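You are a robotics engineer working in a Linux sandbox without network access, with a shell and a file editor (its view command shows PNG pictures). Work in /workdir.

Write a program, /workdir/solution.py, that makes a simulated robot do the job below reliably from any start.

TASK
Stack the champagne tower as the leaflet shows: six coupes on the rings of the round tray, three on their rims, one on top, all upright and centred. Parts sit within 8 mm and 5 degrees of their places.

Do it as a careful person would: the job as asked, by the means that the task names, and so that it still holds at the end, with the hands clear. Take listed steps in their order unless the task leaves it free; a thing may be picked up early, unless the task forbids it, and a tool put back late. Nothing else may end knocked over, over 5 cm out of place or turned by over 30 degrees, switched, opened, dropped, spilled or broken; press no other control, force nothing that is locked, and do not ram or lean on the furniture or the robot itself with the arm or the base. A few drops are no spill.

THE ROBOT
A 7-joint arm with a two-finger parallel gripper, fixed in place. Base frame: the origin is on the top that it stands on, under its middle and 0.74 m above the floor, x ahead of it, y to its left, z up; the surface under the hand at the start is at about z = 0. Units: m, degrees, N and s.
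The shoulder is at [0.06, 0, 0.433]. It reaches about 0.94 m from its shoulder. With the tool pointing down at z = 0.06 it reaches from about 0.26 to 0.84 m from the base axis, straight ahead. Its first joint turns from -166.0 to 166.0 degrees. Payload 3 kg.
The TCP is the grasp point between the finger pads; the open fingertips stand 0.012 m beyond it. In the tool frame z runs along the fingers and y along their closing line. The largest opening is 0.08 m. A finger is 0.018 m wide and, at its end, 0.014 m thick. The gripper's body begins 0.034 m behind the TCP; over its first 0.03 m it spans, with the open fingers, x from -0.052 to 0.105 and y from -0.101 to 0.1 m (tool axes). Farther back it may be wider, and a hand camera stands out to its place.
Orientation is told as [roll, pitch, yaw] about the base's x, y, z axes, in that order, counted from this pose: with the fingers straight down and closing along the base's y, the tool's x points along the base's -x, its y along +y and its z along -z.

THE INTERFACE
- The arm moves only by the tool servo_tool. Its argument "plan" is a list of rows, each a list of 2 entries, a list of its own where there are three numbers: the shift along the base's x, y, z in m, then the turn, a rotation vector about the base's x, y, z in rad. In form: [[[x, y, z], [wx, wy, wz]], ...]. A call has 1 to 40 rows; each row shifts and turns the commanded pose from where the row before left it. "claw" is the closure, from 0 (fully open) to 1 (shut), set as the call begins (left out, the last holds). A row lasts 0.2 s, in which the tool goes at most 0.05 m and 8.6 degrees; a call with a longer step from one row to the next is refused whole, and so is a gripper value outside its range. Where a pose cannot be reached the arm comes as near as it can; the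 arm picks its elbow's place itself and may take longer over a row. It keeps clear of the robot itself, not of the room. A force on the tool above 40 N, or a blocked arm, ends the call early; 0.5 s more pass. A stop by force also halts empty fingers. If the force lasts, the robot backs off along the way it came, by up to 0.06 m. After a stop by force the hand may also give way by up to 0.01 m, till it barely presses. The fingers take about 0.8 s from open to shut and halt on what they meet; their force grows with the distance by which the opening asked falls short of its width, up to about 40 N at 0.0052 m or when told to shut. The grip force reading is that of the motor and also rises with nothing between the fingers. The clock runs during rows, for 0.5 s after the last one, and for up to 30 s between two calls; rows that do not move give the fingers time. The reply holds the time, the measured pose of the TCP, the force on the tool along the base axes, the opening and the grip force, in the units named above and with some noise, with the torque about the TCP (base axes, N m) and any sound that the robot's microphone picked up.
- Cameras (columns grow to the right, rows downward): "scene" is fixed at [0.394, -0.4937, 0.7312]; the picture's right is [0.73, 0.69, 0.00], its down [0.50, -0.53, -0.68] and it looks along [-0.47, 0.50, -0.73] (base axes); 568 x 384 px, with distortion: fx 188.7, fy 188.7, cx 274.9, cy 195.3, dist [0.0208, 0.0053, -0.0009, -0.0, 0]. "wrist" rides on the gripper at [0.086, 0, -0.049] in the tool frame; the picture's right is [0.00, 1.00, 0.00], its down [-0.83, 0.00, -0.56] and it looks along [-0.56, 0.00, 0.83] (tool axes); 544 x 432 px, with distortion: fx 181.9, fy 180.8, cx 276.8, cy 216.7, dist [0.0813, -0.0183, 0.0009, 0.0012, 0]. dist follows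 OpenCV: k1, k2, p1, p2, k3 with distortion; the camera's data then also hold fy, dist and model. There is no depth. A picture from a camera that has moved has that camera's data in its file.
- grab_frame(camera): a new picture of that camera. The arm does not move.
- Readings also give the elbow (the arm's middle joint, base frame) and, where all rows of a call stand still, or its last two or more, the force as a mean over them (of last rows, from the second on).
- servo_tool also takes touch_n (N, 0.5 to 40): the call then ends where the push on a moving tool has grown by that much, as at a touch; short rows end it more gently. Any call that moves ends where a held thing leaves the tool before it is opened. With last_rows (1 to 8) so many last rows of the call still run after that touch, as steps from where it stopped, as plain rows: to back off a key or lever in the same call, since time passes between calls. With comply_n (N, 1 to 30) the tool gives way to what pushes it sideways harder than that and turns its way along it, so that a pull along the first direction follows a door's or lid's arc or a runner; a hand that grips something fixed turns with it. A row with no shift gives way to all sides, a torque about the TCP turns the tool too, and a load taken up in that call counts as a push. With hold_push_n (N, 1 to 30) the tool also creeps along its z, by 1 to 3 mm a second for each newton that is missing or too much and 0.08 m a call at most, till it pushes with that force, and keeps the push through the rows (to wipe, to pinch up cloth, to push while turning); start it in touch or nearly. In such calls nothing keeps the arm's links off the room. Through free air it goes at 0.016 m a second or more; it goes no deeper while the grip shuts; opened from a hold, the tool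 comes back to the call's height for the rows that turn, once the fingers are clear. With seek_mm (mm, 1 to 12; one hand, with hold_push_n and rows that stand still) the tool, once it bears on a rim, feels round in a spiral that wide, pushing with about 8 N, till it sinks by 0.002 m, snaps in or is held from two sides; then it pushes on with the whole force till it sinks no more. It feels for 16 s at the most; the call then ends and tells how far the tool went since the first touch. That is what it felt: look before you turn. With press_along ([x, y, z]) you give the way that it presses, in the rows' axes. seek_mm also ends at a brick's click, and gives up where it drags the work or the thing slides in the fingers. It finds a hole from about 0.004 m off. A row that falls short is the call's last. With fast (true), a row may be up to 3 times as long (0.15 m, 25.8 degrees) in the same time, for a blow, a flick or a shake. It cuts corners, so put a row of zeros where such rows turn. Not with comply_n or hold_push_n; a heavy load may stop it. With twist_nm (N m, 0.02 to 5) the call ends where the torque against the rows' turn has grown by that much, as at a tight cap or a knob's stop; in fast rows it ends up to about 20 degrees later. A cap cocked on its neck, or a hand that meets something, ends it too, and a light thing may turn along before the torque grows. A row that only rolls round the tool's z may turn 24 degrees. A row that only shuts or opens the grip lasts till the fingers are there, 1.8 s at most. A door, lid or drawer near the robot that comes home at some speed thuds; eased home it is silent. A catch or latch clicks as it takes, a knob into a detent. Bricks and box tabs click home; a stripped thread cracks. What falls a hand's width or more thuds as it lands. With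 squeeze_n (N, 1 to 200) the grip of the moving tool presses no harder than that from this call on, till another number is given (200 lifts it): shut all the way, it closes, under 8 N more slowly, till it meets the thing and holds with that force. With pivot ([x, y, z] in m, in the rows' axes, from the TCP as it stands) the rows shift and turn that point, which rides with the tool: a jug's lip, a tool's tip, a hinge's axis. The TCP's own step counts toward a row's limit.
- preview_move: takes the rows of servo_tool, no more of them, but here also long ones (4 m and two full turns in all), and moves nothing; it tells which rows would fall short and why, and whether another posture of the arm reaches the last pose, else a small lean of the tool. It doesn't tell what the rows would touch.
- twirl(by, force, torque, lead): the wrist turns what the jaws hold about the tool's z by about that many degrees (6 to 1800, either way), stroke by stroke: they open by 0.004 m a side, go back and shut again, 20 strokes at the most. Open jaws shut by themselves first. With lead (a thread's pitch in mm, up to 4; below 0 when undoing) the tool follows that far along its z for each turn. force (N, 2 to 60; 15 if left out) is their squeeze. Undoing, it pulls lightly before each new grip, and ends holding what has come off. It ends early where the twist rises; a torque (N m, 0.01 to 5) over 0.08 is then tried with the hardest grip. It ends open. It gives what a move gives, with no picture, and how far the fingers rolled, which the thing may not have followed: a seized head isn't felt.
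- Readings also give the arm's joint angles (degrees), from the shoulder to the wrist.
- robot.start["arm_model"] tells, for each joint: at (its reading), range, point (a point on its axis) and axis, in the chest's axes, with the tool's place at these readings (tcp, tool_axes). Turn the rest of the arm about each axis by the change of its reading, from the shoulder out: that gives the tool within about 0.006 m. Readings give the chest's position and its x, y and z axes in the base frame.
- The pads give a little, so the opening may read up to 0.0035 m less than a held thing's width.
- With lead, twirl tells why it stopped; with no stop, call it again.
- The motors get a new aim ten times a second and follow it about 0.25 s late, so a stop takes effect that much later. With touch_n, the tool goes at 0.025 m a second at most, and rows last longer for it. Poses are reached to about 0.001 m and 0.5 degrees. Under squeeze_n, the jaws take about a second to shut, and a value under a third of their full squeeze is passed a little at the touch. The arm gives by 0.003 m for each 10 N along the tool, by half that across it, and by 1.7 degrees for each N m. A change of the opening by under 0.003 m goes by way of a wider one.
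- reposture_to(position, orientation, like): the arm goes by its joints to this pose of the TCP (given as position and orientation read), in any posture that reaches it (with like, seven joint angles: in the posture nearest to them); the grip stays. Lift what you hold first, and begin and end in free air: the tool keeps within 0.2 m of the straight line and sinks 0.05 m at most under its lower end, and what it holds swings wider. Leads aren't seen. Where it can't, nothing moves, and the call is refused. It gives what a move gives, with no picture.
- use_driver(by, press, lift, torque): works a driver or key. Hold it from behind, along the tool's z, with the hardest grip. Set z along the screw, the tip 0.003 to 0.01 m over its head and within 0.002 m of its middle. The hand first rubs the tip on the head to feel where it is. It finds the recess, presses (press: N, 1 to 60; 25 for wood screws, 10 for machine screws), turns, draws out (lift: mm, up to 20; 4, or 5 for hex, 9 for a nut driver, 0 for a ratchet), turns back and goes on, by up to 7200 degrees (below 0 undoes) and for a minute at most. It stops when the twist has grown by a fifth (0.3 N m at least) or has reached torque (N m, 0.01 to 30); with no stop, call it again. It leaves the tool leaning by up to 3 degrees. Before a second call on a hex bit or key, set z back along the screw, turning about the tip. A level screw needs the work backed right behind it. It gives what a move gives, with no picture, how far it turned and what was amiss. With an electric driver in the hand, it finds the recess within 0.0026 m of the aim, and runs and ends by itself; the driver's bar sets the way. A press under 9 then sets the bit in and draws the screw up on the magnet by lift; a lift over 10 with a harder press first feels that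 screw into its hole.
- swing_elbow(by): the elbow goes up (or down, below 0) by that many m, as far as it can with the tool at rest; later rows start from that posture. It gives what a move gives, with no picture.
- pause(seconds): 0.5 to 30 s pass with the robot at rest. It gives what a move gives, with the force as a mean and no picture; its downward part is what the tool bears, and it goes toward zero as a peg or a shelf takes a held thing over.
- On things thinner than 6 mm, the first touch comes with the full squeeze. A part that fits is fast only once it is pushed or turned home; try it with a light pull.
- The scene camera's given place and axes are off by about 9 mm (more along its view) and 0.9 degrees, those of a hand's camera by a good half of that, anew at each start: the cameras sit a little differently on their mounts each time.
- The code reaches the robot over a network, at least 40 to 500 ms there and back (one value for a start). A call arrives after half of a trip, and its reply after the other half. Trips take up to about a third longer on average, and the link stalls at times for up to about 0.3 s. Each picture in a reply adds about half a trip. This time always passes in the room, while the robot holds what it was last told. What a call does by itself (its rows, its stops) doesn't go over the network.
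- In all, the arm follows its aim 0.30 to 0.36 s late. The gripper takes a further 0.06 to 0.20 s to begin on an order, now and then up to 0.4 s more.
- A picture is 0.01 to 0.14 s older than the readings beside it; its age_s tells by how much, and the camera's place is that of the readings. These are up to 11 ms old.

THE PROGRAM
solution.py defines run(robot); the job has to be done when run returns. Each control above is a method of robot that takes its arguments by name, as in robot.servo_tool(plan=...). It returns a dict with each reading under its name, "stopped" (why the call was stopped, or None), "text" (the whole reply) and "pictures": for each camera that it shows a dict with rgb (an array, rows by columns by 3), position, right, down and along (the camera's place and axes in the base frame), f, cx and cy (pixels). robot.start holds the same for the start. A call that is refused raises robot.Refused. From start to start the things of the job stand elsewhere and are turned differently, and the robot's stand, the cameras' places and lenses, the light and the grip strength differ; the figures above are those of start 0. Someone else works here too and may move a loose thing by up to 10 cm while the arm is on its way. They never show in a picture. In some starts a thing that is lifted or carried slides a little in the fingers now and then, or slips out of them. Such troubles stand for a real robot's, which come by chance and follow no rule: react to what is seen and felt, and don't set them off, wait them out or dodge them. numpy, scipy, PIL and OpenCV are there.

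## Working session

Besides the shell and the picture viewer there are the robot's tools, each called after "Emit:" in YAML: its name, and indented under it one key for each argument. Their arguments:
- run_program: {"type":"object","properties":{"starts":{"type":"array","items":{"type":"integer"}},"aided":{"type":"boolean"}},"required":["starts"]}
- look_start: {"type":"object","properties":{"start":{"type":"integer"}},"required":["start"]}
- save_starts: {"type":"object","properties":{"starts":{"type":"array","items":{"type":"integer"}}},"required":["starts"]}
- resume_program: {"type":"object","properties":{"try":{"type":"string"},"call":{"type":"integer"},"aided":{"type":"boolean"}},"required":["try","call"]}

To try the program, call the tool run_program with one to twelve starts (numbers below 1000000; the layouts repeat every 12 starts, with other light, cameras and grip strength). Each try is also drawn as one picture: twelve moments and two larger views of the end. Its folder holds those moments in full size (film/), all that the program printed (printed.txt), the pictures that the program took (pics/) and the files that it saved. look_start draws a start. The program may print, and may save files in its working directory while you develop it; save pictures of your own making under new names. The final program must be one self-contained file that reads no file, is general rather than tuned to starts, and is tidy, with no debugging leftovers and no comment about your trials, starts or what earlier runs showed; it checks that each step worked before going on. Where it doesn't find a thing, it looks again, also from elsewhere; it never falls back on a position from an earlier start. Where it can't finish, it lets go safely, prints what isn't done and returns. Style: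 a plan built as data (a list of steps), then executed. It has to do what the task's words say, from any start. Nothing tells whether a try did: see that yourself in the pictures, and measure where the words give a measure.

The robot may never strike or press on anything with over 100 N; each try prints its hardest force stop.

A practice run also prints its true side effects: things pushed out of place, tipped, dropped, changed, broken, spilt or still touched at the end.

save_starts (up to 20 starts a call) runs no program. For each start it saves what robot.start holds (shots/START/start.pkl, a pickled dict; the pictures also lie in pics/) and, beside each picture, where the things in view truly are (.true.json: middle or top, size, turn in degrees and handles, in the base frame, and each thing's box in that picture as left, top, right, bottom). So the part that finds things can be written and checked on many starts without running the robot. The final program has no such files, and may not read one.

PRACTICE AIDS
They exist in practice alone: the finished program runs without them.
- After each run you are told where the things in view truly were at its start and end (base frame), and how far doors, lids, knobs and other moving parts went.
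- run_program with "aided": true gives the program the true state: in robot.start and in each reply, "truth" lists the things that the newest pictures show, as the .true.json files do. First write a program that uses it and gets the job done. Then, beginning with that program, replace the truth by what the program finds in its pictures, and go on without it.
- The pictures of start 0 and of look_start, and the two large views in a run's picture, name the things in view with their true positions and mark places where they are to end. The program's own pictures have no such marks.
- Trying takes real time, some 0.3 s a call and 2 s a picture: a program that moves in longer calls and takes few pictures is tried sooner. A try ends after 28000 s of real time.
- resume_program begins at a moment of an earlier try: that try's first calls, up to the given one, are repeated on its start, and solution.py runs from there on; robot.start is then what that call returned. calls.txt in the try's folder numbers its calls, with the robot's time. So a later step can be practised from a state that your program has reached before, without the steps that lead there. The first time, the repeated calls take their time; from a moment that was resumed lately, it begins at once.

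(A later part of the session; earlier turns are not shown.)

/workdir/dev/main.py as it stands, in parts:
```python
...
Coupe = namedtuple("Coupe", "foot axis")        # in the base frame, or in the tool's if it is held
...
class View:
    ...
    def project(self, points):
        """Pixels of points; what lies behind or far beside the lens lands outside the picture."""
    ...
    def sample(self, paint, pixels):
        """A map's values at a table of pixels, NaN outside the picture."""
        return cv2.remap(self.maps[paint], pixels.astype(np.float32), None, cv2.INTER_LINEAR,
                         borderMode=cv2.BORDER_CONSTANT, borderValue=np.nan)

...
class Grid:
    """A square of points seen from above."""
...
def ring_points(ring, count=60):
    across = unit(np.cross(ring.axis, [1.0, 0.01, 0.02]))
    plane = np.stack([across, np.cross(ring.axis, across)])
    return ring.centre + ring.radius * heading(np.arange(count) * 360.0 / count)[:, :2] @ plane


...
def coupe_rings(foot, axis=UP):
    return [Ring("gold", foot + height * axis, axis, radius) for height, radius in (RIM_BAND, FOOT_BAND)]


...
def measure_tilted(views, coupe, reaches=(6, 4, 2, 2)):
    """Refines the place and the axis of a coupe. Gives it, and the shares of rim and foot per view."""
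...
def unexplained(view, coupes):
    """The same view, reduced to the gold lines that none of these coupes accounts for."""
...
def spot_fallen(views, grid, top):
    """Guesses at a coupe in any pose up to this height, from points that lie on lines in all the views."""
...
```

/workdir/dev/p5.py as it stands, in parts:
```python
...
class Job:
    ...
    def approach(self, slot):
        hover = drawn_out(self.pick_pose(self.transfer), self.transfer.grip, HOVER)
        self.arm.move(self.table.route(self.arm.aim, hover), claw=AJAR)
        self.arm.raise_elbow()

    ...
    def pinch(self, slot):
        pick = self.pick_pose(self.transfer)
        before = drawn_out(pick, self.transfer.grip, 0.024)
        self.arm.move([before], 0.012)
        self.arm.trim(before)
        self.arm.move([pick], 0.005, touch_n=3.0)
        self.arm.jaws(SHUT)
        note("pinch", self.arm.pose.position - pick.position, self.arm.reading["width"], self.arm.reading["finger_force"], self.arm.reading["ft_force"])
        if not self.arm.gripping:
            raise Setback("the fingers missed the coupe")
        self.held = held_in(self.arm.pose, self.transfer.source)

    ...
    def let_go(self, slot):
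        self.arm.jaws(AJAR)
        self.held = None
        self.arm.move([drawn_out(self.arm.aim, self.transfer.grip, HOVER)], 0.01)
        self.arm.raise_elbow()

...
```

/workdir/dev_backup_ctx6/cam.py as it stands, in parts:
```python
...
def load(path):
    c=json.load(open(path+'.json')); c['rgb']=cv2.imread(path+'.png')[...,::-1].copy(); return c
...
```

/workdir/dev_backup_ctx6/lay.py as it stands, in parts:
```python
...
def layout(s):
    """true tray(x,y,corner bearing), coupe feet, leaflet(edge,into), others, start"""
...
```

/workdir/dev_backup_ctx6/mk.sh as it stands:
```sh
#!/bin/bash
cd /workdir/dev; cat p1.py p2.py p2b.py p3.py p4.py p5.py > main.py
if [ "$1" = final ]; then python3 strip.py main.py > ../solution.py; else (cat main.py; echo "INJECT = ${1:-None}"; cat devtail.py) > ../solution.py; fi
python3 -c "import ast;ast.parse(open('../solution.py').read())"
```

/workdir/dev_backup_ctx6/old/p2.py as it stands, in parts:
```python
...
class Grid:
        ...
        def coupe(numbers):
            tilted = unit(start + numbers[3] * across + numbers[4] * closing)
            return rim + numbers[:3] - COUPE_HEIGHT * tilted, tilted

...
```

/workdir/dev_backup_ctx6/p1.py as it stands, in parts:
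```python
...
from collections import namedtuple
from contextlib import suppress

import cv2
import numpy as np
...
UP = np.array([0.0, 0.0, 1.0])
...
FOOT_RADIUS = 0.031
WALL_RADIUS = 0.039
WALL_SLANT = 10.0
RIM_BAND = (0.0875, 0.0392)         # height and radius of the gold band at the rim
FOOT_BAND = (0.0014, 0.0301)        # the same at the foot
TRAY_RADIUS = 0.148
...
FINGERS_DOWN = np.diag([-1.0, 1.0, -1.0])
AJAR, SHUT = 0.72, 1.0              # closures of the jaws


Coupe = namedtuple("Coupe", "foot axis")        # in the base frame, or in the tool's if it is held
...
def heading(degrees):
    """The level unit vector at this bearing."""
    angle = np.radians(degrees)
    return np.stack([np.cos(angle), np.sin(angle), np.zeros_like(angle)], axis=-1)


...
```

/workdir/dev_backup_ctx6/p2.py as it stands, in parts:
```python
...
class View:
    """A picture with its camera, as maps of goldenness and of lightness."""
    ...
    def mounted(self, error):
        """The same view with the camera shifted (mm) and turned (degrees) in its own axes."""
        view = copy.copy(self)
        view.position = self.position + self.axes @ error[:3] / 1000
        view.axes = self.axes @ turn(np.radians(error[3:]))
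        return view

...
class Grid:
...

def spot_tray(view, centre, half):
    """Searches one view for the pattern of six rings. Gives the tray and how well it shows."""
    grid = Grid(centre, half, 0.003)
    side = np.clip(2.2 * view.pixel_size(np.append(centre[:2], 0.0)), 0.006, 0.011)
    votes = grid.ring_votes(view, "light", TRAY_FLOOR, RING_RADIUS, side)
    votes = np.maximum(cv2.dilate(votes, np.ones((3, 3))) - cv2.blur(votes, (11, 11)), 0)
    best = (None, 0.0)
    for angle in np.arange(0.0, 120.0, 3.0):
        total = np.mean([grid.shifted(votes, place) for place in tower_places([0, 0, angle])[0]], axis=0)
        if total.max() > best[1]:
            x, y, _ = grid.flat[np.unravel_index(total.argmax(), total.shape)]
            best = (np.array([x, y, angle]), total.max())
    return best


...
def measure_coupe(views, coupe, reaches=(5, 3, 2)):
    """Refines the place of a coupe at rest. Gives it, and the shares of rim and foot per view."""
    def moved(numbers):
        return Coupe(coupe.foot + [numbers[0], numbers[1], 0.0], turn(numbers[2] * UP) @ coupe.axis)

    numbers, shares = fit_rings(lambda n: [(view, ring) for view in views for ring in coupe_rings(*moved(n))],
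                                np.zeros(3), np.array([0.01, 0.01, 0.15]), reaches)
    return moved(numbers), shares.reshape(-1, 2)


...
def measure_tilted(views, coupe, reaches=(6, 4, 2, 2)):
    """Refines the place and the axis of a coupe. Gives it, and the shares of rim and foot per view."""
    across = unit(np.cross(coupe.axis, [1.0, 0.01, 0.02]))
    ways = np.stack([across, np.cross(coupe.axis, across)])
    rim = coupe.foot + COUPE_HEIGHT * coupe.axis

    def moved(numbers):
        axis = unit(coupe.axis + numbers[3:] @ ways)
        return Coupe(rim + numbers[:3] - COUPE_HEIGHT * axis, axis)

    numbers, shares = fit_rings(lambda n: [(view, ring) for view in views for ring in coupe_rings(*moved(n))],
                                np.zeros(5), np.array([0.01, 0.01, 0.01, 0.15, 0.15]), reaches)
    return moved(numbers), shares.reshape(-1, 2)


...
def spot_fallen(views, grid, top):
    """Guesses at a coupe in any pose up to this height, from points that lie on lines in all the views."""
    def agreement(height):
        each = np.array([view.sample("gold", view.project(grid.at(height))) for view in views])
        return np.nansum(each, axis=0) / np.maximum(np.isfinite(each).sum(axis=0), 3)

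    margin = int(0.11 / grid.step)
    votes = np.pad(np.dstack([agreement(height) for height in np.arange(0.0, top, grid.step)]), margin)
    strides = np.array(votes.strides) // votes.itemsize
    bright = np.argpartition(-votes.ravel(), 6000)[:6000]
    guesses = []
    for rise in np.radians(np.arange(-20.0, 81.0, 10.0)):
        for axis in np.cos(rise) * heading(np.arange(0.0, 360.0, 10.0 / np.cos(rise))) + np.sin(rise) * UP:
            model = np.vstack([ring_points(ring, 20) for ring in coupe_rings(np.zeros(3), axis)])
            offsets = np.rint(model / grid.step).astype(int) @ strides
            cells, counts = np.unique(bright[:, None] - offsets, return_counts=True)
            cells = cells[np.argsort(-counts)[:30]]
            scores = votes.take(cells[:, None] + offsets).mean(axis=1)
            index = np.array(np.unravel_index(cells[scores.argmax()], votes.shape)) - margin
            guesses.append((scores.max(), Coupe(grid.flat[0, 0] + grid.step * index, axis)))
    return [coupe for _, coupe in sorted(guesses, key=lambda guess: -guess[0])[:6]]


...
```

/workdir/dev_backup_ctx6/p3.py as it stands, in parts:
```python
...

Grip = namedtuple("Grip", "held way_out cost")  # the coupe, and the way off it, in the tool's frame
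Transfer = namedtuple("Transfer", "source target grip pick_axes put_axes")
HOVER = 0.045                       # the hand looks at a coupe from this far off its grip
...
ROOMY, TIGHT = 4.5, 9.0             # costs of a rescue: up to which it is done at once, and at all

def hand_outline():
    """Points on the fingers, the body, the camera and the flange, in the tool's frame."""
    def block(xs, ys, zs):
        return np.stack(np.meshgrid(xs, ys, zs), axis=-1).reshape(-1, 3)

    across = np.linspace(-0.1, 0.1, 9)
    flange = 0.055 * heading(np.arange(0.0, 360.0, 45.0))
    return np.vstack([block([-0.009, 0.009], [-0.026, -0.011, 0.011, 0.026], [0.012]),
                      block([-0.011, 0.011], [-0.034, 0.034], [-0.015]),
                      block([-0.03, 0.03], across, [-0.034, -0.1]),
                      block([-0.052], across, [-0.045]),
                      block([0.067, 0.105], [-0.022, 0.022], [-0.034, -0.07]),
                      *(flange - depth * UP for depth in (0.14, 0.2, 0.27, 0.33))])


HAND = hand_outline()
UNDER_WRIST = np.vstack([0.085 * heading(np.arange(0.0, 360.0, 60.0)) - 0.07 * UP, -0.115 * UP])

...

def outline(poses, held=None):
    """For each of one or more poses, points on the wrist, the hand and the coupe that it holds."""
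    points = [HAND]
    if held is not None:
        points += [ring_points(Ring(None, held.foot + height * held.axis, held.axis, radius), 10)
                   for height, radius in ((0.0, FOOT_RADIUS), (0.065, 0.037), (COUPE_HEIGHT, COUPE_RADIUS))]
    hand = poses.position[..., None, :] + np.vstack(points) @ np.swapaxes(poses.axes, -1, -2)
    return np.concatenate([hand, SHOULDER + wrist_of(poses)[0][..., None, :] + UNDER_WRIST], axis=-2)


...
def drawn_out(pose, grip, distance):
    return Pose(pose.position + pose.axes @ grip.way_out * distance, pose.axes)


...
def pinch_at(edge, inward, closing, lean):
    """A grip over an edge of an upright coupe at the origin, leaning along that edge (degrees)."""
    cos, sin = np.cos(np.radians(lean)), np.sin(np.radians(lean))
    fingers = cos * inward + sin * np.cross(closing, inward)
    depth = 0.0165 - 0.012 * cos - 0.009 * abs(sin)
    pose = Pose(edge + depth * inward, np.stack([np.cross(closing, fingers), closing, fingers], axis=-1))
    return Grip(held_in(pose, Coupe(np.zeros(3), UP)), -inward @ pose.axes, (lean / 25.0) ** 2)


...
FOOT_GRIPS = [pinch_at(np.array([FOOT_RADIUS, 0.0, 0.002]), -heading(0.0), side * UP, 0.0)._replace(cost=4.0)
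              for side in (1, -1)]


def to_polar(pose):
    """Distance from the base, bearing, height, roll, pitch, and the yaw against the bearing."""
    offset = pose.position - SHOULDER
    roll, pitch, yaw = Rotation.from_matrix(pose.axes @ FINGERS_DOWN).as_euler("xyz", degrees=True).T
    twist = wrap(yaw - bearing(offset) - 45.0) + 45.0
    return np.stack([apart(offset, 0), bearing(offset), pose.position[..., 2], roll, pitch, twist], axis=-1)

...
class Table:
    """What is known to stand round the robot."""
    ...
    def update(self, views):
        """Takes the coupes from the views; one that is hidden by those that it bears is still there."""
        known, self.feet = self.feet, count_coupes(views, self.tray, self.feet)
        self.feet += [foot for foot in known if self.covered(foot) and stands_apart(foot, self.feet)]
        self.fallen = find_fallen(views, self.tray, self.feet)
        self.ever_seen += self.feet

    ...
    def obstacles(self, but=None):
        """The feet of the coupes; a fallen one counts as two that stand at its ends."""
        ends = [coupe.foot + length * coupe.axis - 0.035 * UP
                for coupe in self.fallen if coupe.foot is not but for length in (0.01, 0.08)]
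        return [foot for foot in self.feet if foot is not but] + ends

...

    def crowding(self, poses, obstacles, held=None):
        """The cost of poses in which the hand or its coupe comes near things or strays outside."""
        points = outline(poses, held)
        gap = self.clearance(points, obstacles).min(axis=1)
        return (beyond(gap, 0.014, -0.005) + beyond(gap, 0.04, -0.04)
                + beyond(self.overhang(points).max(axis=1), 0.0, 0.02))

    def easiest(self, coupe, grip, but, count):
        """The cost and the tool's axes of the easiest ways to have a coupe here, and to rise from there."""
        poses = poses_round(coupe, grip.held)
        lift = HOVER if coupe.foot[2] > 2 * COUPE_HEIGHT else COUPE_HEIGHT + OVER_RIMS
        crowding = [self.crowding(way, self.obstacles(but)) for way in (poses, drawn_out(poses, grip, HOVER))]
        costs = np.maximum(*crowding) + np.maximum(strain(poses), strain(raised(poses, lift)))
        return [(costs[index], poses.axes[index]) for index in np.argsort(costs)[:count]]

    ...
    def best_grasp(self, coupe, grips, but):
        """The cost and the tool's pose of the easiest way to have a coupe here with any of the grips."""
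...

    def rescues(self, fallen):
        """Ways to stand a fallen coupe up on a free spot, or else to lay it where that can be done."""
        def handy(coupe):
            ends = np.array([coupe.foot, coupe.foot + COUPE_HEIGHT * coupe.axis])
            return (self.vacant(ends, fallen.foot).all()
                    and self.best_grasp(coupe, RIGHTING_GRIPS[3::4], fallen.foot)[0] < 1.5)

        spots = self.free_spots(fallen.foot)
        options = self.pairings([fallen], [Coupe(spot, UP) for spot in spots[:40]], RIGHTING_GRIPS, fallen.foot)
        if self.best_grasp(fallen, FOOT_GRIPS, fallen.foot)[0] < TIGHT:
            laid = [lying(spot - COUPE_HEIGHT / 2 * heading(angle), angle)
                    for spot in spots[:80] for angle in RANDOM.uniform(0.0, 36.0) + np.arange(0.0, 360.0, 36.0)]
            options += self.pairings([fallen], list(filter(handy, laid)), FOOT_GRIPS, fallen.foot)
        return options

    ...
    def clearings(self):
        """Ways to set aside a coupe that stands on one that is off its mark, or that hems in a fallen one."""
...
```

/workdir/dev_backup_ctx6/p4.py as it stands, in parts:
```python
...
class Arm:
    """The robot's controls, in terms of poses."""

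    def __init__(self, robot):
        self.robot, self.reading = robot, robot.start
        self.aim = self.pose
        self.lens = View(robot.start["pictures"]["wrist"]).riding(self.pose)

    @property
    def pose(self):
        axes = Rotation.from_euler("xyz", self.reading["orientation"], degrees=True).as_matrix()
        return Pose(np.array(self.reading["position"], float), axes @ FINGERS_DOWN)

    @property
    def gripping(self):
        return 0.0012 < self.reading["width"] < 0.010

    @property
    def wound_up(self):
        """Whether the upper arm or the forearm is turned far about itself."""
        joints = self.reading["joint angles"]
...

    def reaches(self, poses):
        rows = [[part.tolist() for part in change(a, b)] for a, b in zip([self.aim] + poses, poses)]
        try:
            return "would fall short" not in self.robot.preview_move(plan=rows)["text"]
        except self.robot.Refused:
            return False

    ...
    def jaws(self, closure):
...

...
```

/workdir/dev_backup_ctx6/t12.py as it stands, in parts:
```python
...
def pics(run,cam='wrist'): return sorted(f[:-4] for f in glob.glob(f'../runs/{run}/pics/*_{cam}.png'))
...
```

View /workdir/runs/027_start205/film.png

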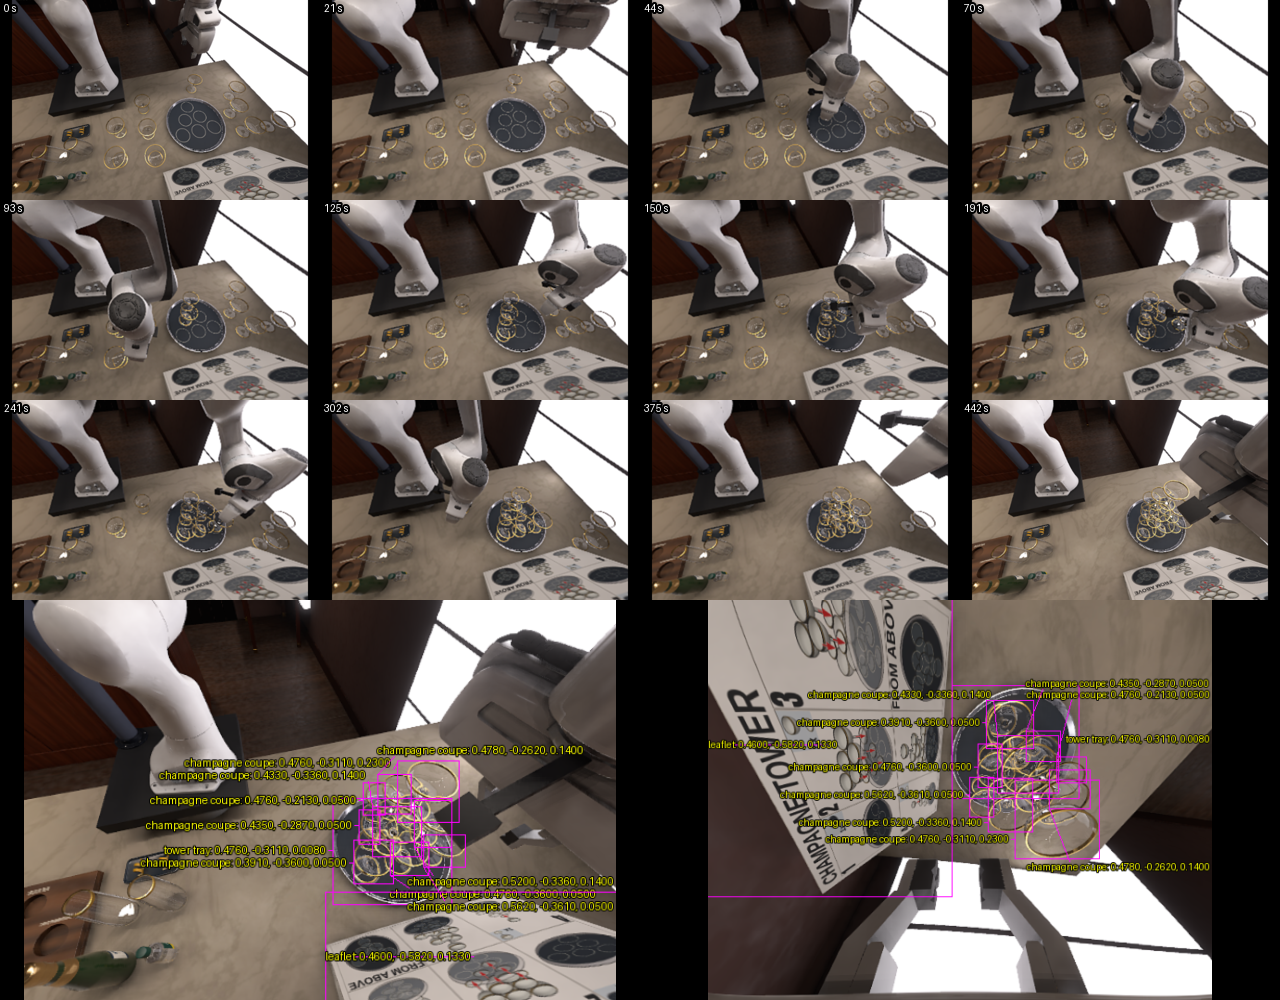

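```bash
cd /workdir; ls runs/027_start205 runs/027_start205/film; head -c 600 runs/027_start205/calls.txt; cat dev/t12.py dev/t22.py dev/t24.py dev/t25.py dev/seed.py
```

```text
runs/027_start205:
calls.txt
film
film.png
pics
printed.txt
solution.py

runs/027_start205/film:
00_0s.png
01_21s.png
02_44s.png
03_70s.png
04_93s.png
05_125s.png
06_150s.png
07_191s.png
08_241s.png
09_302s.png
10_375s.png
11_442s.png
1 0.1 s grab_frame
2 3.4 s servo_tool
3 4.8 s swing_elbow
4 5.0 s grab_frame
5 7.2 s servo_tool
6 7.4 s grab_frame
7 9.6 s servo_tool
8 9.7 s grab_frame
9 12.0 s servo_tool
10 12.1 s grab_frame
11 14.8 s servo_tool
12 14.9 s grab_frame
13 20.7 s preview_move
14 25.7 s servo_tool
15 25.9 s grab_frame
16 27.3 s servo_tool
17 29.2 s servo_tool
18 31.4 s servo_tool
19 32.9 s servo_tool
20 33.1 s grab_frame
21 35.2 s servo_tool
22 35.4 s grab_frame
23 37.1 s servo_tool
24 37.2 s grab_frame
25 38.5 s servo_tool
26 41.6 s servo_tool
27 43.8 s servo_tool
28 45.7 s servo_tool
29 45.8 s grab_frame
30 47import sys,glob,json,time,pickle,os,re
import main
from main import *
from cam import load
main.note=lambda *a:0
np.set_printoptions(precision=3,suppress=True,linewidth=170)
def pics(run,cam='wrist'): return sorted(f[:-4] for f in glob.glob(f'../runs/{run}/pics/*_{cam}.png'))
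def setup(run):
    P=pics(run)[1:]; fn=f'cache_{run}.pkl'
    if not os.path.exists(fn):
        V=[View(load(p)) for p in P[:5]]
        tray,sc=spot_tray(V[2],V[2].position,0.3); tray,m,sh=calibrate(V,tray); pickle.dump((tray,m),open(fn,'wb'))
    tray,m=pickle.load(open(fn,'rb'))
    return tray,[View(load(p)).mounted(m) for p in P]
if __name__=='__main__':
  for run,sl in (('014_start1',slice(-12,-8)),('014_start1',slice(-8,None)),('014_start3',slice(-12,-8)),('013_start29',slice(-12,-8)),('013_start29',slice(-8,None))):
    tray,V=setup(run); V=V[sl]; t=time.time()
    g,A,vt=find_fallen(V,tray,[]); print(run,round(time.time()-t,1))
    best=vt.max(0)
    for p in g.peaks(best,0.1,0.05)[:5]:
        ix=np.argwhere(apart(g.flat,p)<1e-5)[0]; a=A[vt[:,ix[0],ix[1]].argmax()]
        c,sh=measure_coupe(V,lying(p,a)); c2,sh2=measure_tilted(V,c,(3,2))
        print('  ',round(best[tuple(ix)],2),c.foot+.045*c.axis,round(bearing(c.axis)),np.sort(sh@[.65,.35])[::-1][:4],'|',c2.foot+.045*c2.axis,round(np.degrees(np.arccos(c2.axis[2]))),np.sort(sh2@[.65,.35])[::-1][:4])
"""dataset of surveys with a stray coupe"""
from t12 import *
from multiprocessing import Pool
def surveys(run):
    out=[];k=0;grp=[];truth=None;n=0
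    for l in open(f'../runs/{run}/log.txt'):
        if 'PIC wrist' in l:
            z=float(re.search(r'\((.*?)\)',l).group(1).split()[2]); grp=grp+[k] if z>0.36 else []; k+=1
        m=re.search(r'NEW champagne coupe \((.*)\) (\d+)$',l)
        if m and int(m.group(2))>20: truth=np.array(m.group(1).split()+[m.group(2)],float); n=0
        if 'CHOOSE' in l and ' 0.03' in l.split(']')[0]: truth=None
        if re.match(r'#\d+ survey',l):
            if truth is not None and n<2 and len(grp)>=4 and int(l.split()[2])<10: out.append((l.split()[0],list(grp),truth)); n+=1
            grp=[]
    return out
def work(run):
    S=surveys(run); res=[]
    if not S: return res
    tray,V=setup(run)
    for call,grp,truth in S:
        res.append((run,call,grp,truth,tray,count_coupes([V[i] for i in grp],tray,[])))
    return res
if __name__=='__main__':
    runs=[r.split('/')[-1] for p in sys.argv[1:] for r in sorted(glob.glob(f'../runs/{p}_*'))]
    D=pickle.load(open('strays.pkl','rb')) if os.path.exists('strays.pkl') else []
    with Pool(2) as p: D+=sum(p.map(work,runs,1),[])
    pickle.dump(D,open('strays.pkl','wb')); print(len(D),[(d[0],d[1],len(d[2]),len(d[5])) for d in D if len(d[5])!=9])
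from t12 import *
from multiprocessing import Pool
def work(d):
    run, call, grp, truth, tray, feet = d
    P = pics(run)[1:]; m = pickle.load(open(f'cache_{run}.pkl', 'rb'))[1]
    V = [View(load(P[i])).mounted(m) for i in grp[:int(sys.argv[1])]]; R=[]; main.note=lambda *a:R.append(a); main.SLOTS=list(range(11))
    find_fallen(V,tray,feet)
    return '%s v%d: ' % (run[1:3] + '/' + run[9:], len(V))+' '.join('%.2f d%.0f'%(r[1],1000*np.linalg.norm(r[2]-truth[:3])) for r in R)
if __name__ == '__main__':
    D = pickle.load(open('strays.pkl', 'rb')); seen = {}
    D = [d for d in D if seen.setdefault((d[0], tuple(d[3][:2].round(1))), d[1]) == d[1] and (len(d[5])==9)]
    with Pool(2) as p: R=p.map(work, D,1)
    print(' | '.join(R))
from t12 import *
from lay import layout
D=pickle.load(open('strays.pkl','rb'))
for run,call in (('022_start54','#187'),('022_start54','#253'),('022_start56','#248'),('022_start56','#275'),('022_start57','#224'),('021_start1','#181'),('021_start12','#234')):
    d=[d for d in D if d[0]==run and d[1]==call]
    if not d: continue
    _,_,grp,truth,tray,feet=d[0]; s=int(run.split('start')[1])%12
    tr,f0,leaf,_,_=layout(s); leaf=leaf or layout(2)[2]
    P=pics(run)[1:]; m=pickle.load(open(f'cache_{run}.pkl','rb'))[1]; V=[View(load(P[i])).mounted(m) for i in grp]
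    T=Table(); T.tray,T.leaflet,T.ever_seen=tray,leaf,list(f0); T.feet=feet; t=time.time(); T.update(V); t1=time.time()
    R=[o for c in T.fallen for o in T.rescues(c)]; t2=time.time(); C=T.clearings()
    b=min(R,key=lambda o:o[0]-o[1].grip.cost,default=None); c=min(C,key=lambda o:o[0],default=None)
    print(run,len(T.feet),len(T.fallen),'rescue',b and (round(b[0],1),b[1].grip.cost),'clear',c and (round(c[0],1),c[1].source.foot,c[1].target.foot),'%.0f %.0f %.0f'%(t1-t,t2-t1,time.time()-t2))
from t12 import *
from lay import layout
run=sys.argv[1]; tray,V=setup(run); m=pickle.load(open(f"cache_{run}.pkl","rb"))[1]
_,f,leaf,_,_=layout(int(run.split("start")[1])%12); leaf=leaf or layout(2)[2]
print("None; SEED=",[np.round(x,5).tolist() for x in (f,tray,m,leaf)])
```

```bash
cd /workdir
for s in 60 63; do grep -n "INJECT\|SETBACK\|survey\|NEW.* 1[0-9][0-9]$" runs/026_start$s/log.txt | cut -c1-170 | head -12; done; grep -h "TRUE" runs/026_start60/log.txt | head -2; cat dev/lay.py | head -30
```

```text
11:#11 survey 10 ((0 1) (0 5) (0 3) (0 0) (0 4) (0 2) (1 1) (1 0) (1 2) (2 0)) ()
174:#163 survey 10 ((1 1) (1 0) (1 2) (2 0)) ([0.4 1.7] [-1.1 1. ] [ 2.5 -2.6] [-0.1 -1. ] [ 0.7 -0.4] [1.2 0.4])
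201:#194 INJECT fall 8 [0.3547 0.0568 0.1627]
202:#197 SETBACK injected fall (0.3485 -0.0146 0.2509) 0.0003
206:#202  NEW champagne coupe (0.281 0.062 0.057) 173
227:#227 survey 9 ((0 0) (1 0) (1 2) (2 0)) ([-2.1 1.6] [ 1.7 -2.1] [-0.8 -0.2] [ 1.2 -1.6] [-0.6 -1.1] [-1. -1.5])
238:#238  NEW champagne coupe (0.275 0.062 0.057) 173
242:#240  NEW champagne coupe (0.267 0.062 0.057) 173
270:#272 survey 9 ((1 0) (1 2) (2 0)) ([-0.6 1.3] [-2.5 1.5] [ 1.5 -2.5] [-0.9 -0.5] [ 1. -1.7] [-1.5 0.1] [-1.5 -1.3])
343:#349 survey 9 ((2 0)) ([-0.3 0.9] [-2.5 1.5] [ 1.4 -2.4] [-0.9 -0.4] [ 1.1 -2.4] [-0.8 -0.9] [1.2 1.6] [-1.5 -1.4] [-0.6 -2.6])
344:#349 SETBACK no coupe for the next place is in reach (0.3022 0.2242 0.3792) 0.0226
367:#377 survey 9 ((2 0)) ([-0.4 1. ] [-2.1 1.6] [ 1.4 -2.3] [-1. -0.1] [ 0.8 -2.4] [-1.7 -1.1] [1.3 1.8] [-1.8 -1.1] [-0.9 -2.3])
13:#12 survey 10 ((0 3) (0 1) (0 2) (0 5) (0 4) (0 0) (1 1) (1 2) (1 0) (2 0)) ()
168:#160 survey 10 ((1 1) (1 2) (1 0) (2 0)) ([1.8 0.3] [-0.9 -0.1] [ 0.3 -2.9] [-0.2 -1.3] [0.3 0.7] [-0.1 0.7])
223:#214 INJECT fall 9 [0.6352 0.1306 0.1626]
224:#217 SETBACK injected fall (0.5997 0.1507 0.249) 0
228:#221  NEW champagne coupe (0.71 0.103 0.056) 159
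246:#243 survey 9 ((1 0) (2 0)) ([1.6 3.4] [-1.4 -0.8] [ 0.2 -3.2] [ 0.1 -2. ] [-0.4 -0.2] [-3.7 1.2] [-2.8 1.1] [ 0.3 -0.7])
291:#291 survey 9 ((2 0)) ([1.7 3.2] [-1. -0.8] [ 0.3 -2.8] [-0.1 -1.5] [0.3 1.4] [-3.4 0.8] [1.3 0.4] [-2.8 1.2] [ 0.4 -0.6])
292:#291 SETBACK no coupe for the next place is in reach (0.2674 0.2551 0.3788) 0.0219
315:#319 survey 9 ((2 0)) ([2.1 3.6] [-1. -0.8] [ 0.2 -2.8] [-0.3 -1.3] [-0.9 0.7] [-4.3 2.1] [1.2 0.8] [-3. 1.5] [ 0.2 -0.4])
316:#319 SETBACK no coupe for the next place is in reach (0.5547 0.2858 0.3804) 0.0219
342:#350 survey 9 ((2 0)) ([1.6 3.2] [-1.2 -0.9] [ 0.3 -2.9] [-0.4 -1.5] [0.4 0.4] [-3.5 1.1] [1.1 0.6] [-2.9 1.3] [ 0.3 -0.6])
343:#350 SETBACK no coupe for the next place is in reach (0.2941 0.2348 0.3806) 0.0219
#14  TRUE (0.279 -0.27 0.045) 0 (0 0.09)
#21  TRUE (0.278 -0.268 0.075) 1 (0.029 0.121)
import pickle,json,glob,numpy as np
def layout(s):
    """true tray(x,y,corner bearing), coupe feet, leaflet(edge,into), others, start"""
    st=pickle.load(open(f'../shots/{s}/start.pkl','rb')); T={}
    for f in glob.glob(f'../shots/{s}/pics/*.true.json'):
        for t in json.load(open(f))['things']: T[tuple(t['centre'])]=t
    for k in (s+12,):
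        for f in glob.glob(f'../runs/006_start{k}/snap*.pkl'):
            for t in pickle.load(open(f,'rb'))[0].get('truth',[]):
                if 'coupe' not in t['name']: T[tuple(t['centre'])]=t
    T=list(T.values()); tr=[t for t in T if 'tray' in t['name']][0]
    lf=[t for t in T if t['name']=='leaflet']
    feet=[np.array(t['centre'])*[1,1,0] for t in T if 'coupe' in t['name']]
    if lf:
        a=np.radians(lf[0]['yaw']+90); into=np.array([np.cos(a),np.sin(a),0]); leaf=(np.array(lf[0]['centre'])*[1,1,0]-0.0965*into,into)
    else: leaf=None
    return np.array([*tr['centre'][:2],(tr['yaw']-90)%120]),feet,leaf,[t for t in T if t['name'] not in('leaflet','tower tray','champagne coupe')],st
```

```bash
cd /workdir/dev; python3 - <<'E'
import re
def sub(fn,pairs):
    t=open(fn).read()
    for a,b in pairs:
        assert t.count(a)==1,(fn,a,t.count(a))
        t=t.replace(a,b)
    open(fn,'w').write(t)
sub('p1.py',[("AJAR, SHUT = 0.72, 1.0              # closures of the jaws\n\n","JAW_SPAN = 0.08\nJAW_PLAY = 0.009                    # so far from a coupe each finger stands before it shuts\n\n"),
 ("WALL_SLANT = 10.0\n","WALL_SLANT = 10.0\nTHICKNESS = 0.004                   # of the wall, and of the foot\n"),
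 ("from contextlib import suppress\n","from contextlib import suppress\nfrom functools import lru_cache\n")])
sub('p2.py',[("np.arange(-20.0, 81.0, 10.0)","np.arange(-90.0, 81.0, 10.0)")])
sub('p3.py',[
('Grip = namedtuple("Grip", "held way_out cost")  # the coupe, and the way off it, in the tool\'s frame',
 'Grip = namedtuple("Grip", "held way_out cost width")    # the coupe, and the way off it, in the tool\'s frame'),
('''def hand_outline():
    """Points on the fingers, the body, the camera and the flange, in the tool's frame."""''',
 '''@lru_cache
def hand_outline(width):
    """Points on the fingers, open for this width, the body, the camera and the flange, in the tool's frame."""'''),
('''    across = np.linspace(-0.1, 0.1, 9)
''','''    pads = np.array([-1.0, 1.0]) * (width / 2 + JAW_PLAY)
    across = np.linspace(-0.1, 0.1, 9)
'''),
("[-0.026, -0.011, 0.011, 0.026]","[*pads, *(pads + [-0.015, 0.015])]"),
("[-0.034, 0.034], [-0.015]","pads + [-0.023, 0.023], [-0.015]"),
("HAND = hand_outline()\n",""),
("def outline(poses, held=None):","def outline(poses, held=None, width=THICKNESS):"),
("points = [HAND]","points = [hand_outline(width)]"),
("-inward @ pose.axes, (lean / 25.0) ** 2)","-inward @ pose.axes, (lean / 25.0) ** 2, THICKNESS)"),
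('''              for side in (1, -1)]
''','''              for side in (1, -1)]
FOOT_GRIPS += [pinch_at(np.zeros(3), UP, heading(90.0), lean)._replace(cost=6.0, width=2 * FOOT_RADIUS)
               for lean in (-38.0, -47.0, -56.0)]


def ajar(grip):
    """The closure of the jaws before this grip and after it."""
    return max(1.0 - (grip.width + 2 * JAW_PLAY) / JAW_SPAN, 0.0)
'''),
("def crowding(self, poses, obstacles, held=None):","def crowding(self, poses, obstacles, held=None, width=THICKNESS):"),
("points = outline(poses, held)\n","points = outline(poses, held, width)\n"),
('''        crowding = [self.crowding(way, self.obstacles(but)) for way in (poses, drawn_out(poses, grip, HOVER))]
''','''        crowding = [self.crowding(way, self.obstacles(but), width=grip.width)
                    for way in (poses, drawn_out(poses, grip, HOVER))]
'''),
('''        if self.best_grasp(fallen, FOOT_GRIPS, fallen.foot)[0] < TIGHT:
''','''        grips = [grip for grip in FOOT_GRIPS if self.best_grasp(fallen, [grip], fallen.foot)[0] < TIGHT]
        if grips:
'''),
("list(filter(handy, laid)), FOOT_GRIPS, fallen.foot)","list(filter(handy, laid)), grips, fallen.foot)"),
])
sub('p4.py',[('''    @property
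    def gripping(self):
        return 0.0012 < self.reading["width"] < 0.010

''',''),
('''    def reaches(self, poses):''','''    def holds(self, grip):
        return 0.3 * grip.width < self.reading["width"] < grip.width + 0.006

    def reaches(self, poses):''')])
t=open('p5.py').read()
t=t.replace("self.arm.gripping","self.arm.holds(self.transfer.grip)").replace("claw=AJAR","claw=ajar(self.transfer.grip)").replace("jaws(AJAR)","jaws(ajar(self.transfer.grip))").replace("jaws(SHUT)","jaws(1.0)")
open('p5.py','w').write(t)
t=open('devtail.py').read().replace("jaws(SHUT)","jaws(1.0)"); open('devtail.py','w').write(t)
E
./mk.sh; python3 t22.py 026; cat > t27.py <<'E'
from t12 import *
from lay import layout
D=pickle.load(open('strays.pkl','rb'))
for d in D:
    run,call,grp,truth,tray,feet=d
    if truth[3]<120: continue
    s=int(run.split('start')[1])%12
    tr,f0,leaf,_,_=layout(s); leaf=leaf or layout(2)[2]
    P=pics(run)[1:]; m=pickle.load(open(f'cache_{run}.pkl','rb'))[1]; V=[View(load(P[i])).mounted(m) for i in grp[:4]]
    N=[]; main.note=lambda *a:N.append(a)
    T=Table(); T.tray,T.leaflet,T.ever_seen=tray,leaf,list(f0); T.feet=feet; t=time.time(); T.update(V); t1=time.time()
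    print(run,call,truth,[n for n in N if n[0]=='fallen'])
    R=[o for c in T.fallen for o in T.rescues(c)]; t2=time.time(); C=T.clearings()
    b=min(R,key=lambda o:o[0]-o[1].grip.cost,default=None); c=min(C,key=lambda o:o[0],default=None)
    print('   ',len(T.feet),len(T.fallen),[round(T.best_grasp(T.fallen[0],[g],T.fallen[0].foot)[0],1) for g in FOOT_GRIPS] if T.fallen else 0,'rescue',b and (round(b[0],1),b[1].grip.cost),'clear',c and (round(c[0],1),c[1].source.foot,c[1].target.foot),'%.0f %.0f %.0f'%(t1-t,t2-t1,time.time()-t2))
E
python3 t27.py
```

```text
74 [('018_start10', '#310', 8, 7), ('018_start2', '#258', 4, 8), ('018_start2', '#383', 4, 6), ('018_start2', '#392', 4, 6), ('018_start5', '#235', 4, 8), ('018_start5', '#261', 4, 8), ('018_start5', '#287', 4, 8), ('018_start5', '#313', 4, 8), ('018_start5', '#337', 4, 8), ('018_start5', '#362', 4, 8), ('018_start5', '#387', 4, 8), ('018_start5', '#411', 4, 8), ('018_start5', '#435', 4, 8), ('018_start5', '#459', 4, 8), ('018_start7', '#356', 4, 6), ('018_start7', '#385', 4, 6), ('018_start7', '#393', 4, 7), ('018_start8', '#205', 4, 8), ('018_start8', '#213', 4, 8), ('021_start5', '#431', 4, 8), ('022_start54', '#244', 4, 8)]
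026_start60 #227 [  0.281   0.062   0.057 173.   ] [('fallen', np.float32(0.3596733), array([0.281, 0.062, 0.057]), np.float64(96.02565011578085), np.float64(173.78361958226483))]
    9 0 0 rescue None clear None 11 0 0
026_start60 #272 [  0.267   0.062   0.057 173.   ] [('fallen', np.float32(0.37865737), array([0.266, 0.062, 0.057]), np.float64(101.33260074076281), np.float64(172.07340572634283))]
    9 0 0 rescue None clear None 12 0 0
026_start60 #349 [  0.267   0.062   0.057 173.   ] [('fallen', np.float32(0.29926243), array([0.263, 0.065, 0.056]), np.float64(112.13004250121945), np.float64(167.05990542168684))]
    9 0 0 rescue None clear None 11 0 0
026_start63 #243 [  0.71    0.103   0.056 159.   ] [('fallen', np.float64(0.5119444444444444), array([0.71 , 0.103, 0.057]), np.float64(177.6710841744861), np.float64(158.37444885809276))]
    9 1 [inf, inf, np.float64(1.5), np.float64(3.7), np.float64(7.1)] rescue (np.float64(17.8), 6.0) clear (np.float64(3.6), array([0.643, 0.129, 0.005]), array([0.607, 0.322, 0.   ])) 13 4 1
026_start63 #291 [  0.71    0.103   0.056 159.   ] [('fallen', np.float32(0.38107172), array([0.675, 0.097, 0.073]), np.float64(-165.6578199590589), np.float64(128.59201716806461))]
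    9 0 0 rescue None clear None 12 0 0
```

```bash
cd /workdir/dev; cat > t28.py <<'E'
from t12 import *
D=pickle.load(open('strays.pkl','rb'))
tiles=[]
for d in D:
    run,call,grp,truth,tray,feet=d
    if truth[3]<120: continue
    P=pics(run)[1:]; m=pickle.load(open(f'cache_{run}.pkl','rb'))[1]; V=[View(load(P[i])).mounted(m) for i in grp]
    tilt,b={'026_start60':(173,98),'026_start63':(159,178)}[run]
    ax=np.sin(np.radians(tilt))*heading(b)+np.cos(np.radians(tilt))*UP
    c,sh=measure_tilted(V,Coupe(truth[:3]-0.045*ax,ax))
    lines=[unexplained(v,[Coupe(f,UP) for f in feet]) for v in V]
    pts=np.array([ring_points(r) for r in coupe_rings(*c)])
    fr=np.array([np.nan_to_num(v.sample('gold',v.project(pts))).mean(axis=1) for v in lines])
    np.set_printoptions(precision=2)
    print(run,call,len(V)); print(' rim',sh[:,0],'\n foot',sh[:,1],'\n frim',fr[:,0],'\n ffoot',fr[:,1])
    if call in('#227','#291'):
      for i in range(4):
        im=cv2.imread(P[grp[i]]+'.png'); p=V[i].project(truth[:3]).astype(int); im=cv2.copyMakeBorder(im,60,60,60,60,0)
        tiles.append(cv2.resize(im[p[1]+10:p[1]+110,p[0]+10:p[0]+110],(300,300),interpolation=cv2.INTER_CUBIC))
cv2.imwrite('a.png',np.vstack([np.hstack(tiles[:4]),np.hstack(tiles[4:8])]))
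E
python3 t28.py
```

```text
026_start60 #227 12
 rim [0.17 0.32 0.27 0.53 0.   0.35 0.55 0.53 0.   0.23 0.52 0.45] 
 foot [0.5  0.63 0.92 0.72 0.   0.88 0.47 0.48 0.   0.65 0.58 0.6 ] 
 frim [0.23 0.32 0.26 0.41 0.   0.3  0.49 0.4  0.   0.2  0.5  0.4 ] 
 ffoot [0.36 0.34 0.45 0.41 0.   0.45 0.37 0.38 0.   0.33 0.46 0.41]
026_start60 #272 12
 rim [0.28 0.33 0.35 0.42 0.   0.38 0.45 0.52 0.   0.27 0.58 0.35] 
 foot [0.65 0.62 0.95 0.73 0.   0.9  0.65 0.92 0.   0.83 0.52 0.68] 
 frim [0.26 0.23 0.29 0.34 0.   0.26 0.39 0.46 0.   0.24 0.51 0.34] 
 ffoot [0.34 0.33 0.48 0.5  0.   0.47 0.46 0.56 0.   0.45 0.38 0.54]
026_start60 #349 12
 rim [0.2  0.13 0.23 0.18 0.   0.2  0.23 0.47 0.   0.1  0.52 0.4 ] 
 foot [0.53 0.63 0.55 0.63 0.   0.75 0.58 0.9  0.   0.58 0.63 0.58] 
 frim [0.3  0.16 0.25 0.24 0.   0.21 0.32 0.44 0.   0.21 0.49 0.36] 
 ffoot [0.29 0.41 0.42 0.41 0.   0.44 0.46 0.56 0.   0.36 0.48 0.42]
026_start63 #243 12
 rim [0.28 0.33 0.22 0.27 0.35 0.27 0.25 0.38 0.35 0.28 0.28 0.38] 
 foot [0.88 0.73 0.85 0.5  0.5  0.95 0.47 0.48 0.68 0.87 0.92 0.4 ] 
 frim [0.41 0.31 0.37 0.27 0.26 0.37 0.32 0.23 0.26 0.39 0.37 0.16] 
 ffoot [0.89 0.84 0.88 0.74 0.73 0.88 0.57 0.74 0.86 0.84 0.94 0.76]
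026_start63 #291 12
 rim [0.33 0.47 0.37 0.08 0.22 0.47 0.15 0.43 0.62 0.43 0.45 0.33] 
 foot [0.6  0.38 0.72 0.75 0.5  0.55 0.27 1.   0.3  0.6  1.   0.22] 
 frim [0.31 0.52 0.43 0.21 0.25 0.22 0.16 0.44 0.53 0.23 0.45 0.21] 
 ffoot [0.7  0.54 0.76 0.77 0.7  0.74 0.42 0.96 0.32 0.77 0.97 0.48]
```

View /workdir/dev/a.png

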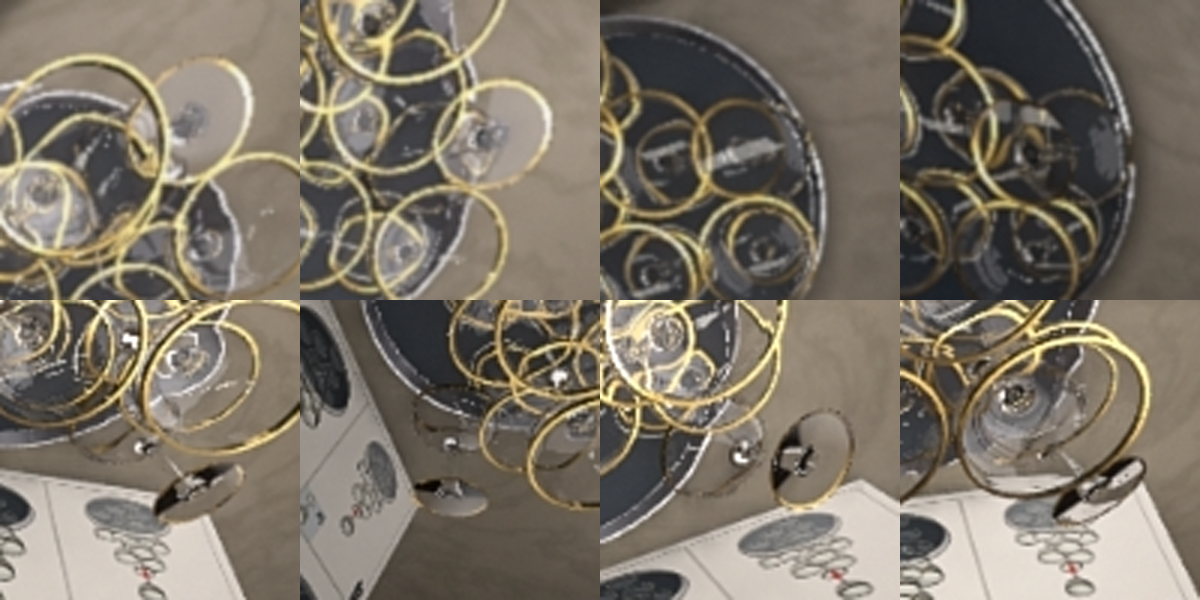

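```bash
cd /workdir/dev; cat > sub.py <<'E'
def sub(fn,pairs):
    t=open(fn).read()
    for a,b in pairs:
        assert t.count(a)==1,(fn,a,t.count(a))
        t=t.replace(a,b)
    open(fn,'w').write(t)
E
python3 - <<'E'
from sub import sub
sub('p2.py',[('''def spot_tray(view''','''def upper_first(shares, coupe):
    """The shares of rim and foot, swapped for a coupe that is upside down: the upper ring shows best."""
    return shares[:, ::-1] if coupe.axis[2] < -0.5 else shares


def spot_tray(view'''),
("""np.zeros(3), np.array([0.01, 0.01, 0.15]), reaches)
    return moved(numbers), shares.reshape(-1, 2)""","""np.zeros(3), np.array([0.01, 0.01, 0.15]), reaches)
    return moved(numbers), upper_first(shares.reshape(-1, 2), coupe)"""),
("""0.15, 0.15]), reaches)
    return moved(numbers), shares.reshape(-1, 2)""","""0.15, 0.15]), reaches)
    return moved(numbers), upper_first(shares.reshape(-1, 2), coupe)"""),
])
E
./mk.sh; sed -i 's/grp\[:4\]/grp[:int(sys.argv[1])]/' t27.py; (python3 t27.py 8 > o1.txt &  python3 t27.py 12 > o2.txt; wait); cat o1.txt o2.txt | sed 's/np.float[0-9]*//g' | cut -c1-250; python3 t24.py 8
```

```text
026_start60 #227 [  0.281   0.062   0.057 173.   ] [('fallen', (0.40874553), array([0.281, 0.062, 0.056]), (97.17831890625091), (173.5578566060079))]
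    9 0 0 rescue None clear None 22 0 0
026_start60 #272 [  0.267   0.062   0.057 173.   ] [('fallen', (0.4518112), array([0.265, 0.061, 0.056]), (109.2739561365413), (172.69903632706598))]
    9 1 [inf, inf, (27.0), (23.3), (29.3)] rescue None clear ((2.4), array([ 0.248, -0.046,  0.095]), array([ 0.158, -0.22 ,  0.   ])) 21 2 1
026_start60 #349 [  0.267   0.062   0.057 173.   ] [('fallen', (0.40757775), array([0.265, 0.064, 0.057]), (104.65031842723825), (169.41272884417538))]
    9 0 0 rescue None clear None 23 0 0
026_start63 #243 [  0.71    0.103   0.056 159.   ] [('fallen', (0.63454014), array([0.709, 0.103, 0.059]), (178.14405375431926), (157.97221003988983))]
    9 1 [inf, inf, (1.2), (3.7), (6.5)] rescue ((19.2), 6.0) clear ((3.8), array([0.643, 0.129, 0.005]), array([0.607, 0.322, 0.   ])) 21 4 1
026_start63 #291 [  0.71    0.103   0.056 159.   ] [('fallen', (0.36870146), array([0.674, 0.102, 0.073]), (-168.5989277153346), (129.30641594918544))]
    9 0 0 rescue None clear None 21 0 0
026_start60 #227 [  0.281   0.062   0.057 173.   ] [('fallen', (0.43983236), array([0.281, 0.062, 0.056]), (96.89421170373863), (173.51228092451885))]
    9 1 [inf, inf, (21.5), (18.4), (24.3)] rescue None clear ((2.5), array([ 0.249, -0.046,  0.095]), array([ 0.158, -0.22 ,  0.   ])) 31 2 1
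026_start60 #272 [  0.267   0.062   0.057 173.   ] [('fallen', (0.46426558), array([0.265, 0.062, 0.056]), (110.36898016877234), (172.293351802052))]
    9 1 [inf, inf, (27.3), (23.6), (29.8)] rescue None clear ((2.4), array([ 0.248, -0.046,  0.095]), array([ 0.158, -0.22 ,  0.   ])) 28 2 1
026_start60 #349 [  0.267   0.062   0.057 173.   ] [('fallen', (0.4580916), array([0.265, 0.062, 0.056]), (108.42348211698932), (171.60258846542828))]
    9 1 [inf, inf, (64.9), (54.4), (50.3)] rescue None clear ((1.3), array([0.319, 0.006, 0.095]), array([ 0.438, -0.22 ,  0.   ])) 32 2 1
026_start63 #243 [  0.71    0.103   0.056 159.   ] [('fallen', (0.64596546), array([0.709, 0.103, 0.059]), (178.34774357770655), (157.21454562161497))]
    9 1 [inf, inf, (1.1), (3.5), (6.3)] rescue ((15.3), 6.0) clear ((3.6), array([0.642, 0.128, 0.005]), array([0.607, 0.322, 0.   ])) 29 4 1
026_start63 #291 [  0.71    0.103   0.056 159.   ] [('fallen', (0.40961215), array([0.669, 0.113, 0.085]), (165.61212785569788), (133.1780969675062))]
    9 0 0 rescue None clear None 28 0 0
18/0 v8: 0.57 d3 0.32 d377 | 18/10 v4: 0.58 d1 0.16 d360 | 18/5 v4: 0.61 d2 0.19 d390 | 18/7 v4: 0.64 d2 0.19 d280 | 18/8 v8: 0.48 d4 0.18 d274 | 18/8 v4: 0.54 d1 0.17 d334 | 21/1 v4: 0.71 d1 0.30 d161 | 21/12 v4: 0.68 d2 0.39 d238 | 21/4 v4: 0.74 d2 0.31 d248 | 21/4 v4: 0.96 d2 0.24 d325 | 21/5 v4: 0.81 d2 0.32 d881 | 21/5 v4: 0.74 d1 0.27 d244 | 22/50 v4: 0.82 d1 0.29 d341 | 22/50 v4: 0.79 d1 0.25 d198 | 22/53 v4: 0.76 d2 0.27 d258 | 22/53 v4: 0.86 d1 0.22 d358 | 22/54 v8: 0.48 d1 0.19 d430 | 22/56 v4: 0.72 d3 0.34 d171 | 22/56 v4: 0.74 d2 0.37 d244 | 22/57 v8: 0.64 d1 0.30 d57 | 26/60 v8: 0.41 d1 | 26/61 v4: 0.57 d1 0.34 d393 | 26/62 v4: 0.83 d3 0.38 d147 | 26/63 v8: 0.64 d3 0.33 d207 | 26/65 v4: 0.72 d1 0.31 d381 | 26/65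 v4: 0.84 d1 0.29 d475 | 26/67 v4: 0.55 d2 0.24 d184 | 26/67 v4: 0.58 d2 0.31 d698 | 26/68 v4: 0.70 d1 0.27 d280
```

```bash
cd /workdir/dev; cat > t29.py <<'E'
from t12 import *
D=pickle.load(open('strays.pkl','rb'))
d=[d for d in D if d[0]=='026_start63' and d[1]=='#291'][0]
run,call,grp,truth,tray,feet=d
P=pics(run)[1:]; m=pickle.load(open(f'cache_{run}.pkl','rb'))[1]; V=[View(load(P[i])).mounted(m) for i in grp[:8]]
lines=[unexplained(v,[Coupe(f,UP) for f in feet]) for v in V]
print(np.array(feet))
for g in spot_fallen(lines, Grid(tray, 0.68, 0.004), 0.11) + spot_fallen(lines, Grid(tray, 0.18, 0.004), 0.28):
    c,sh=measure_tilted(V,g)
    print(g.foot,g.axis,'->',c.foot,c.axis,np.sort(sh@[.65,.35])[-3:].mean().round(2))
E
python3 t29.py
```

```text
[[0.595 0.114 0.095]
 [0.51  0.139 0.095]
 [0.533 0.055 0.095]
 [0.519 0.007 0.005]
 [0.479 0.172 0.005]
 [0.643 0.128 0.005]
 [0.499 0.09  0.005]
 [0.557 0.15  0.005]
 [0.58  0.068 0.005]]
[ 0.075 -0.226  0.028] [ 0.56  -0.81   0.174] -> [ 0.075 -0.225  0.029] [ 0.536 -0.821  0.196] 0.25
[ 0.079 -0.226  0.028] [ 0.408 -0.896  0.174] -> [ 0.075 -0.225  0.029] [ 0.535 -0.822  0.196] 0.23
[ 0.107 -0.374  0.068] [ 0.94  -0.342  0.   ] -> [ 0.106 -0.376  0.071] [ 0.921 -0.389 -0.013] 0.29
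[ 0.075 -0.226  0.028] [ 0.806 -0.566  0.174] -> [ 0.071 -0.23   0.021] [ 0.817 -0.528  0.231] 0.21
[ 0.103 -0.37   0.068] [ 0.866 -0.5    0.   ] -> [ 0.105 -0.369  0.064] [ 0.863 -0.504  0.029] 0.29
[ 0.079 -0.222  0.028] [ 0.441 -0.83   0.342] -> [ 0.075 -0.224  0.03 ] [ 0.533 -0.822  0.2  ] 0.26
[0.703 0.106 0.12 ] [-0.754  0.137 -0.643] -> [0.703 0.11  0.117] [-0.762  0.089 -0.641] 0.36
[0.707 0.102 0.116] [-0.86   0.102 -0.5  ] -> [0.702 0.104 0.121] [-0.837  0.05  -0.545] 0.35
[0.715 0.102 0.112] [-0.94  -0.015 -0.342] -> [0.706 0.101 0.122] [-0.928 -0.025 -0.371] 0.36
[0.703 0.102 0.116] [-0.765 -0.037 -0.643] -> [0.709 0.109 0.101] [-0.759 -0.153 -0.633] 0.53
[0.703 0.098 0.116] [-0.638 -0.075 -0.766] -> [0.709 0.109 0.102] [-0.699 -0.134 -0.702] 0.5
[0.703 0.098 0.116] [-0.737 -0.209 -0.643] -> [0.706 0.105 0.106] [-0.772 -0.189 -0.607] 0.46
```

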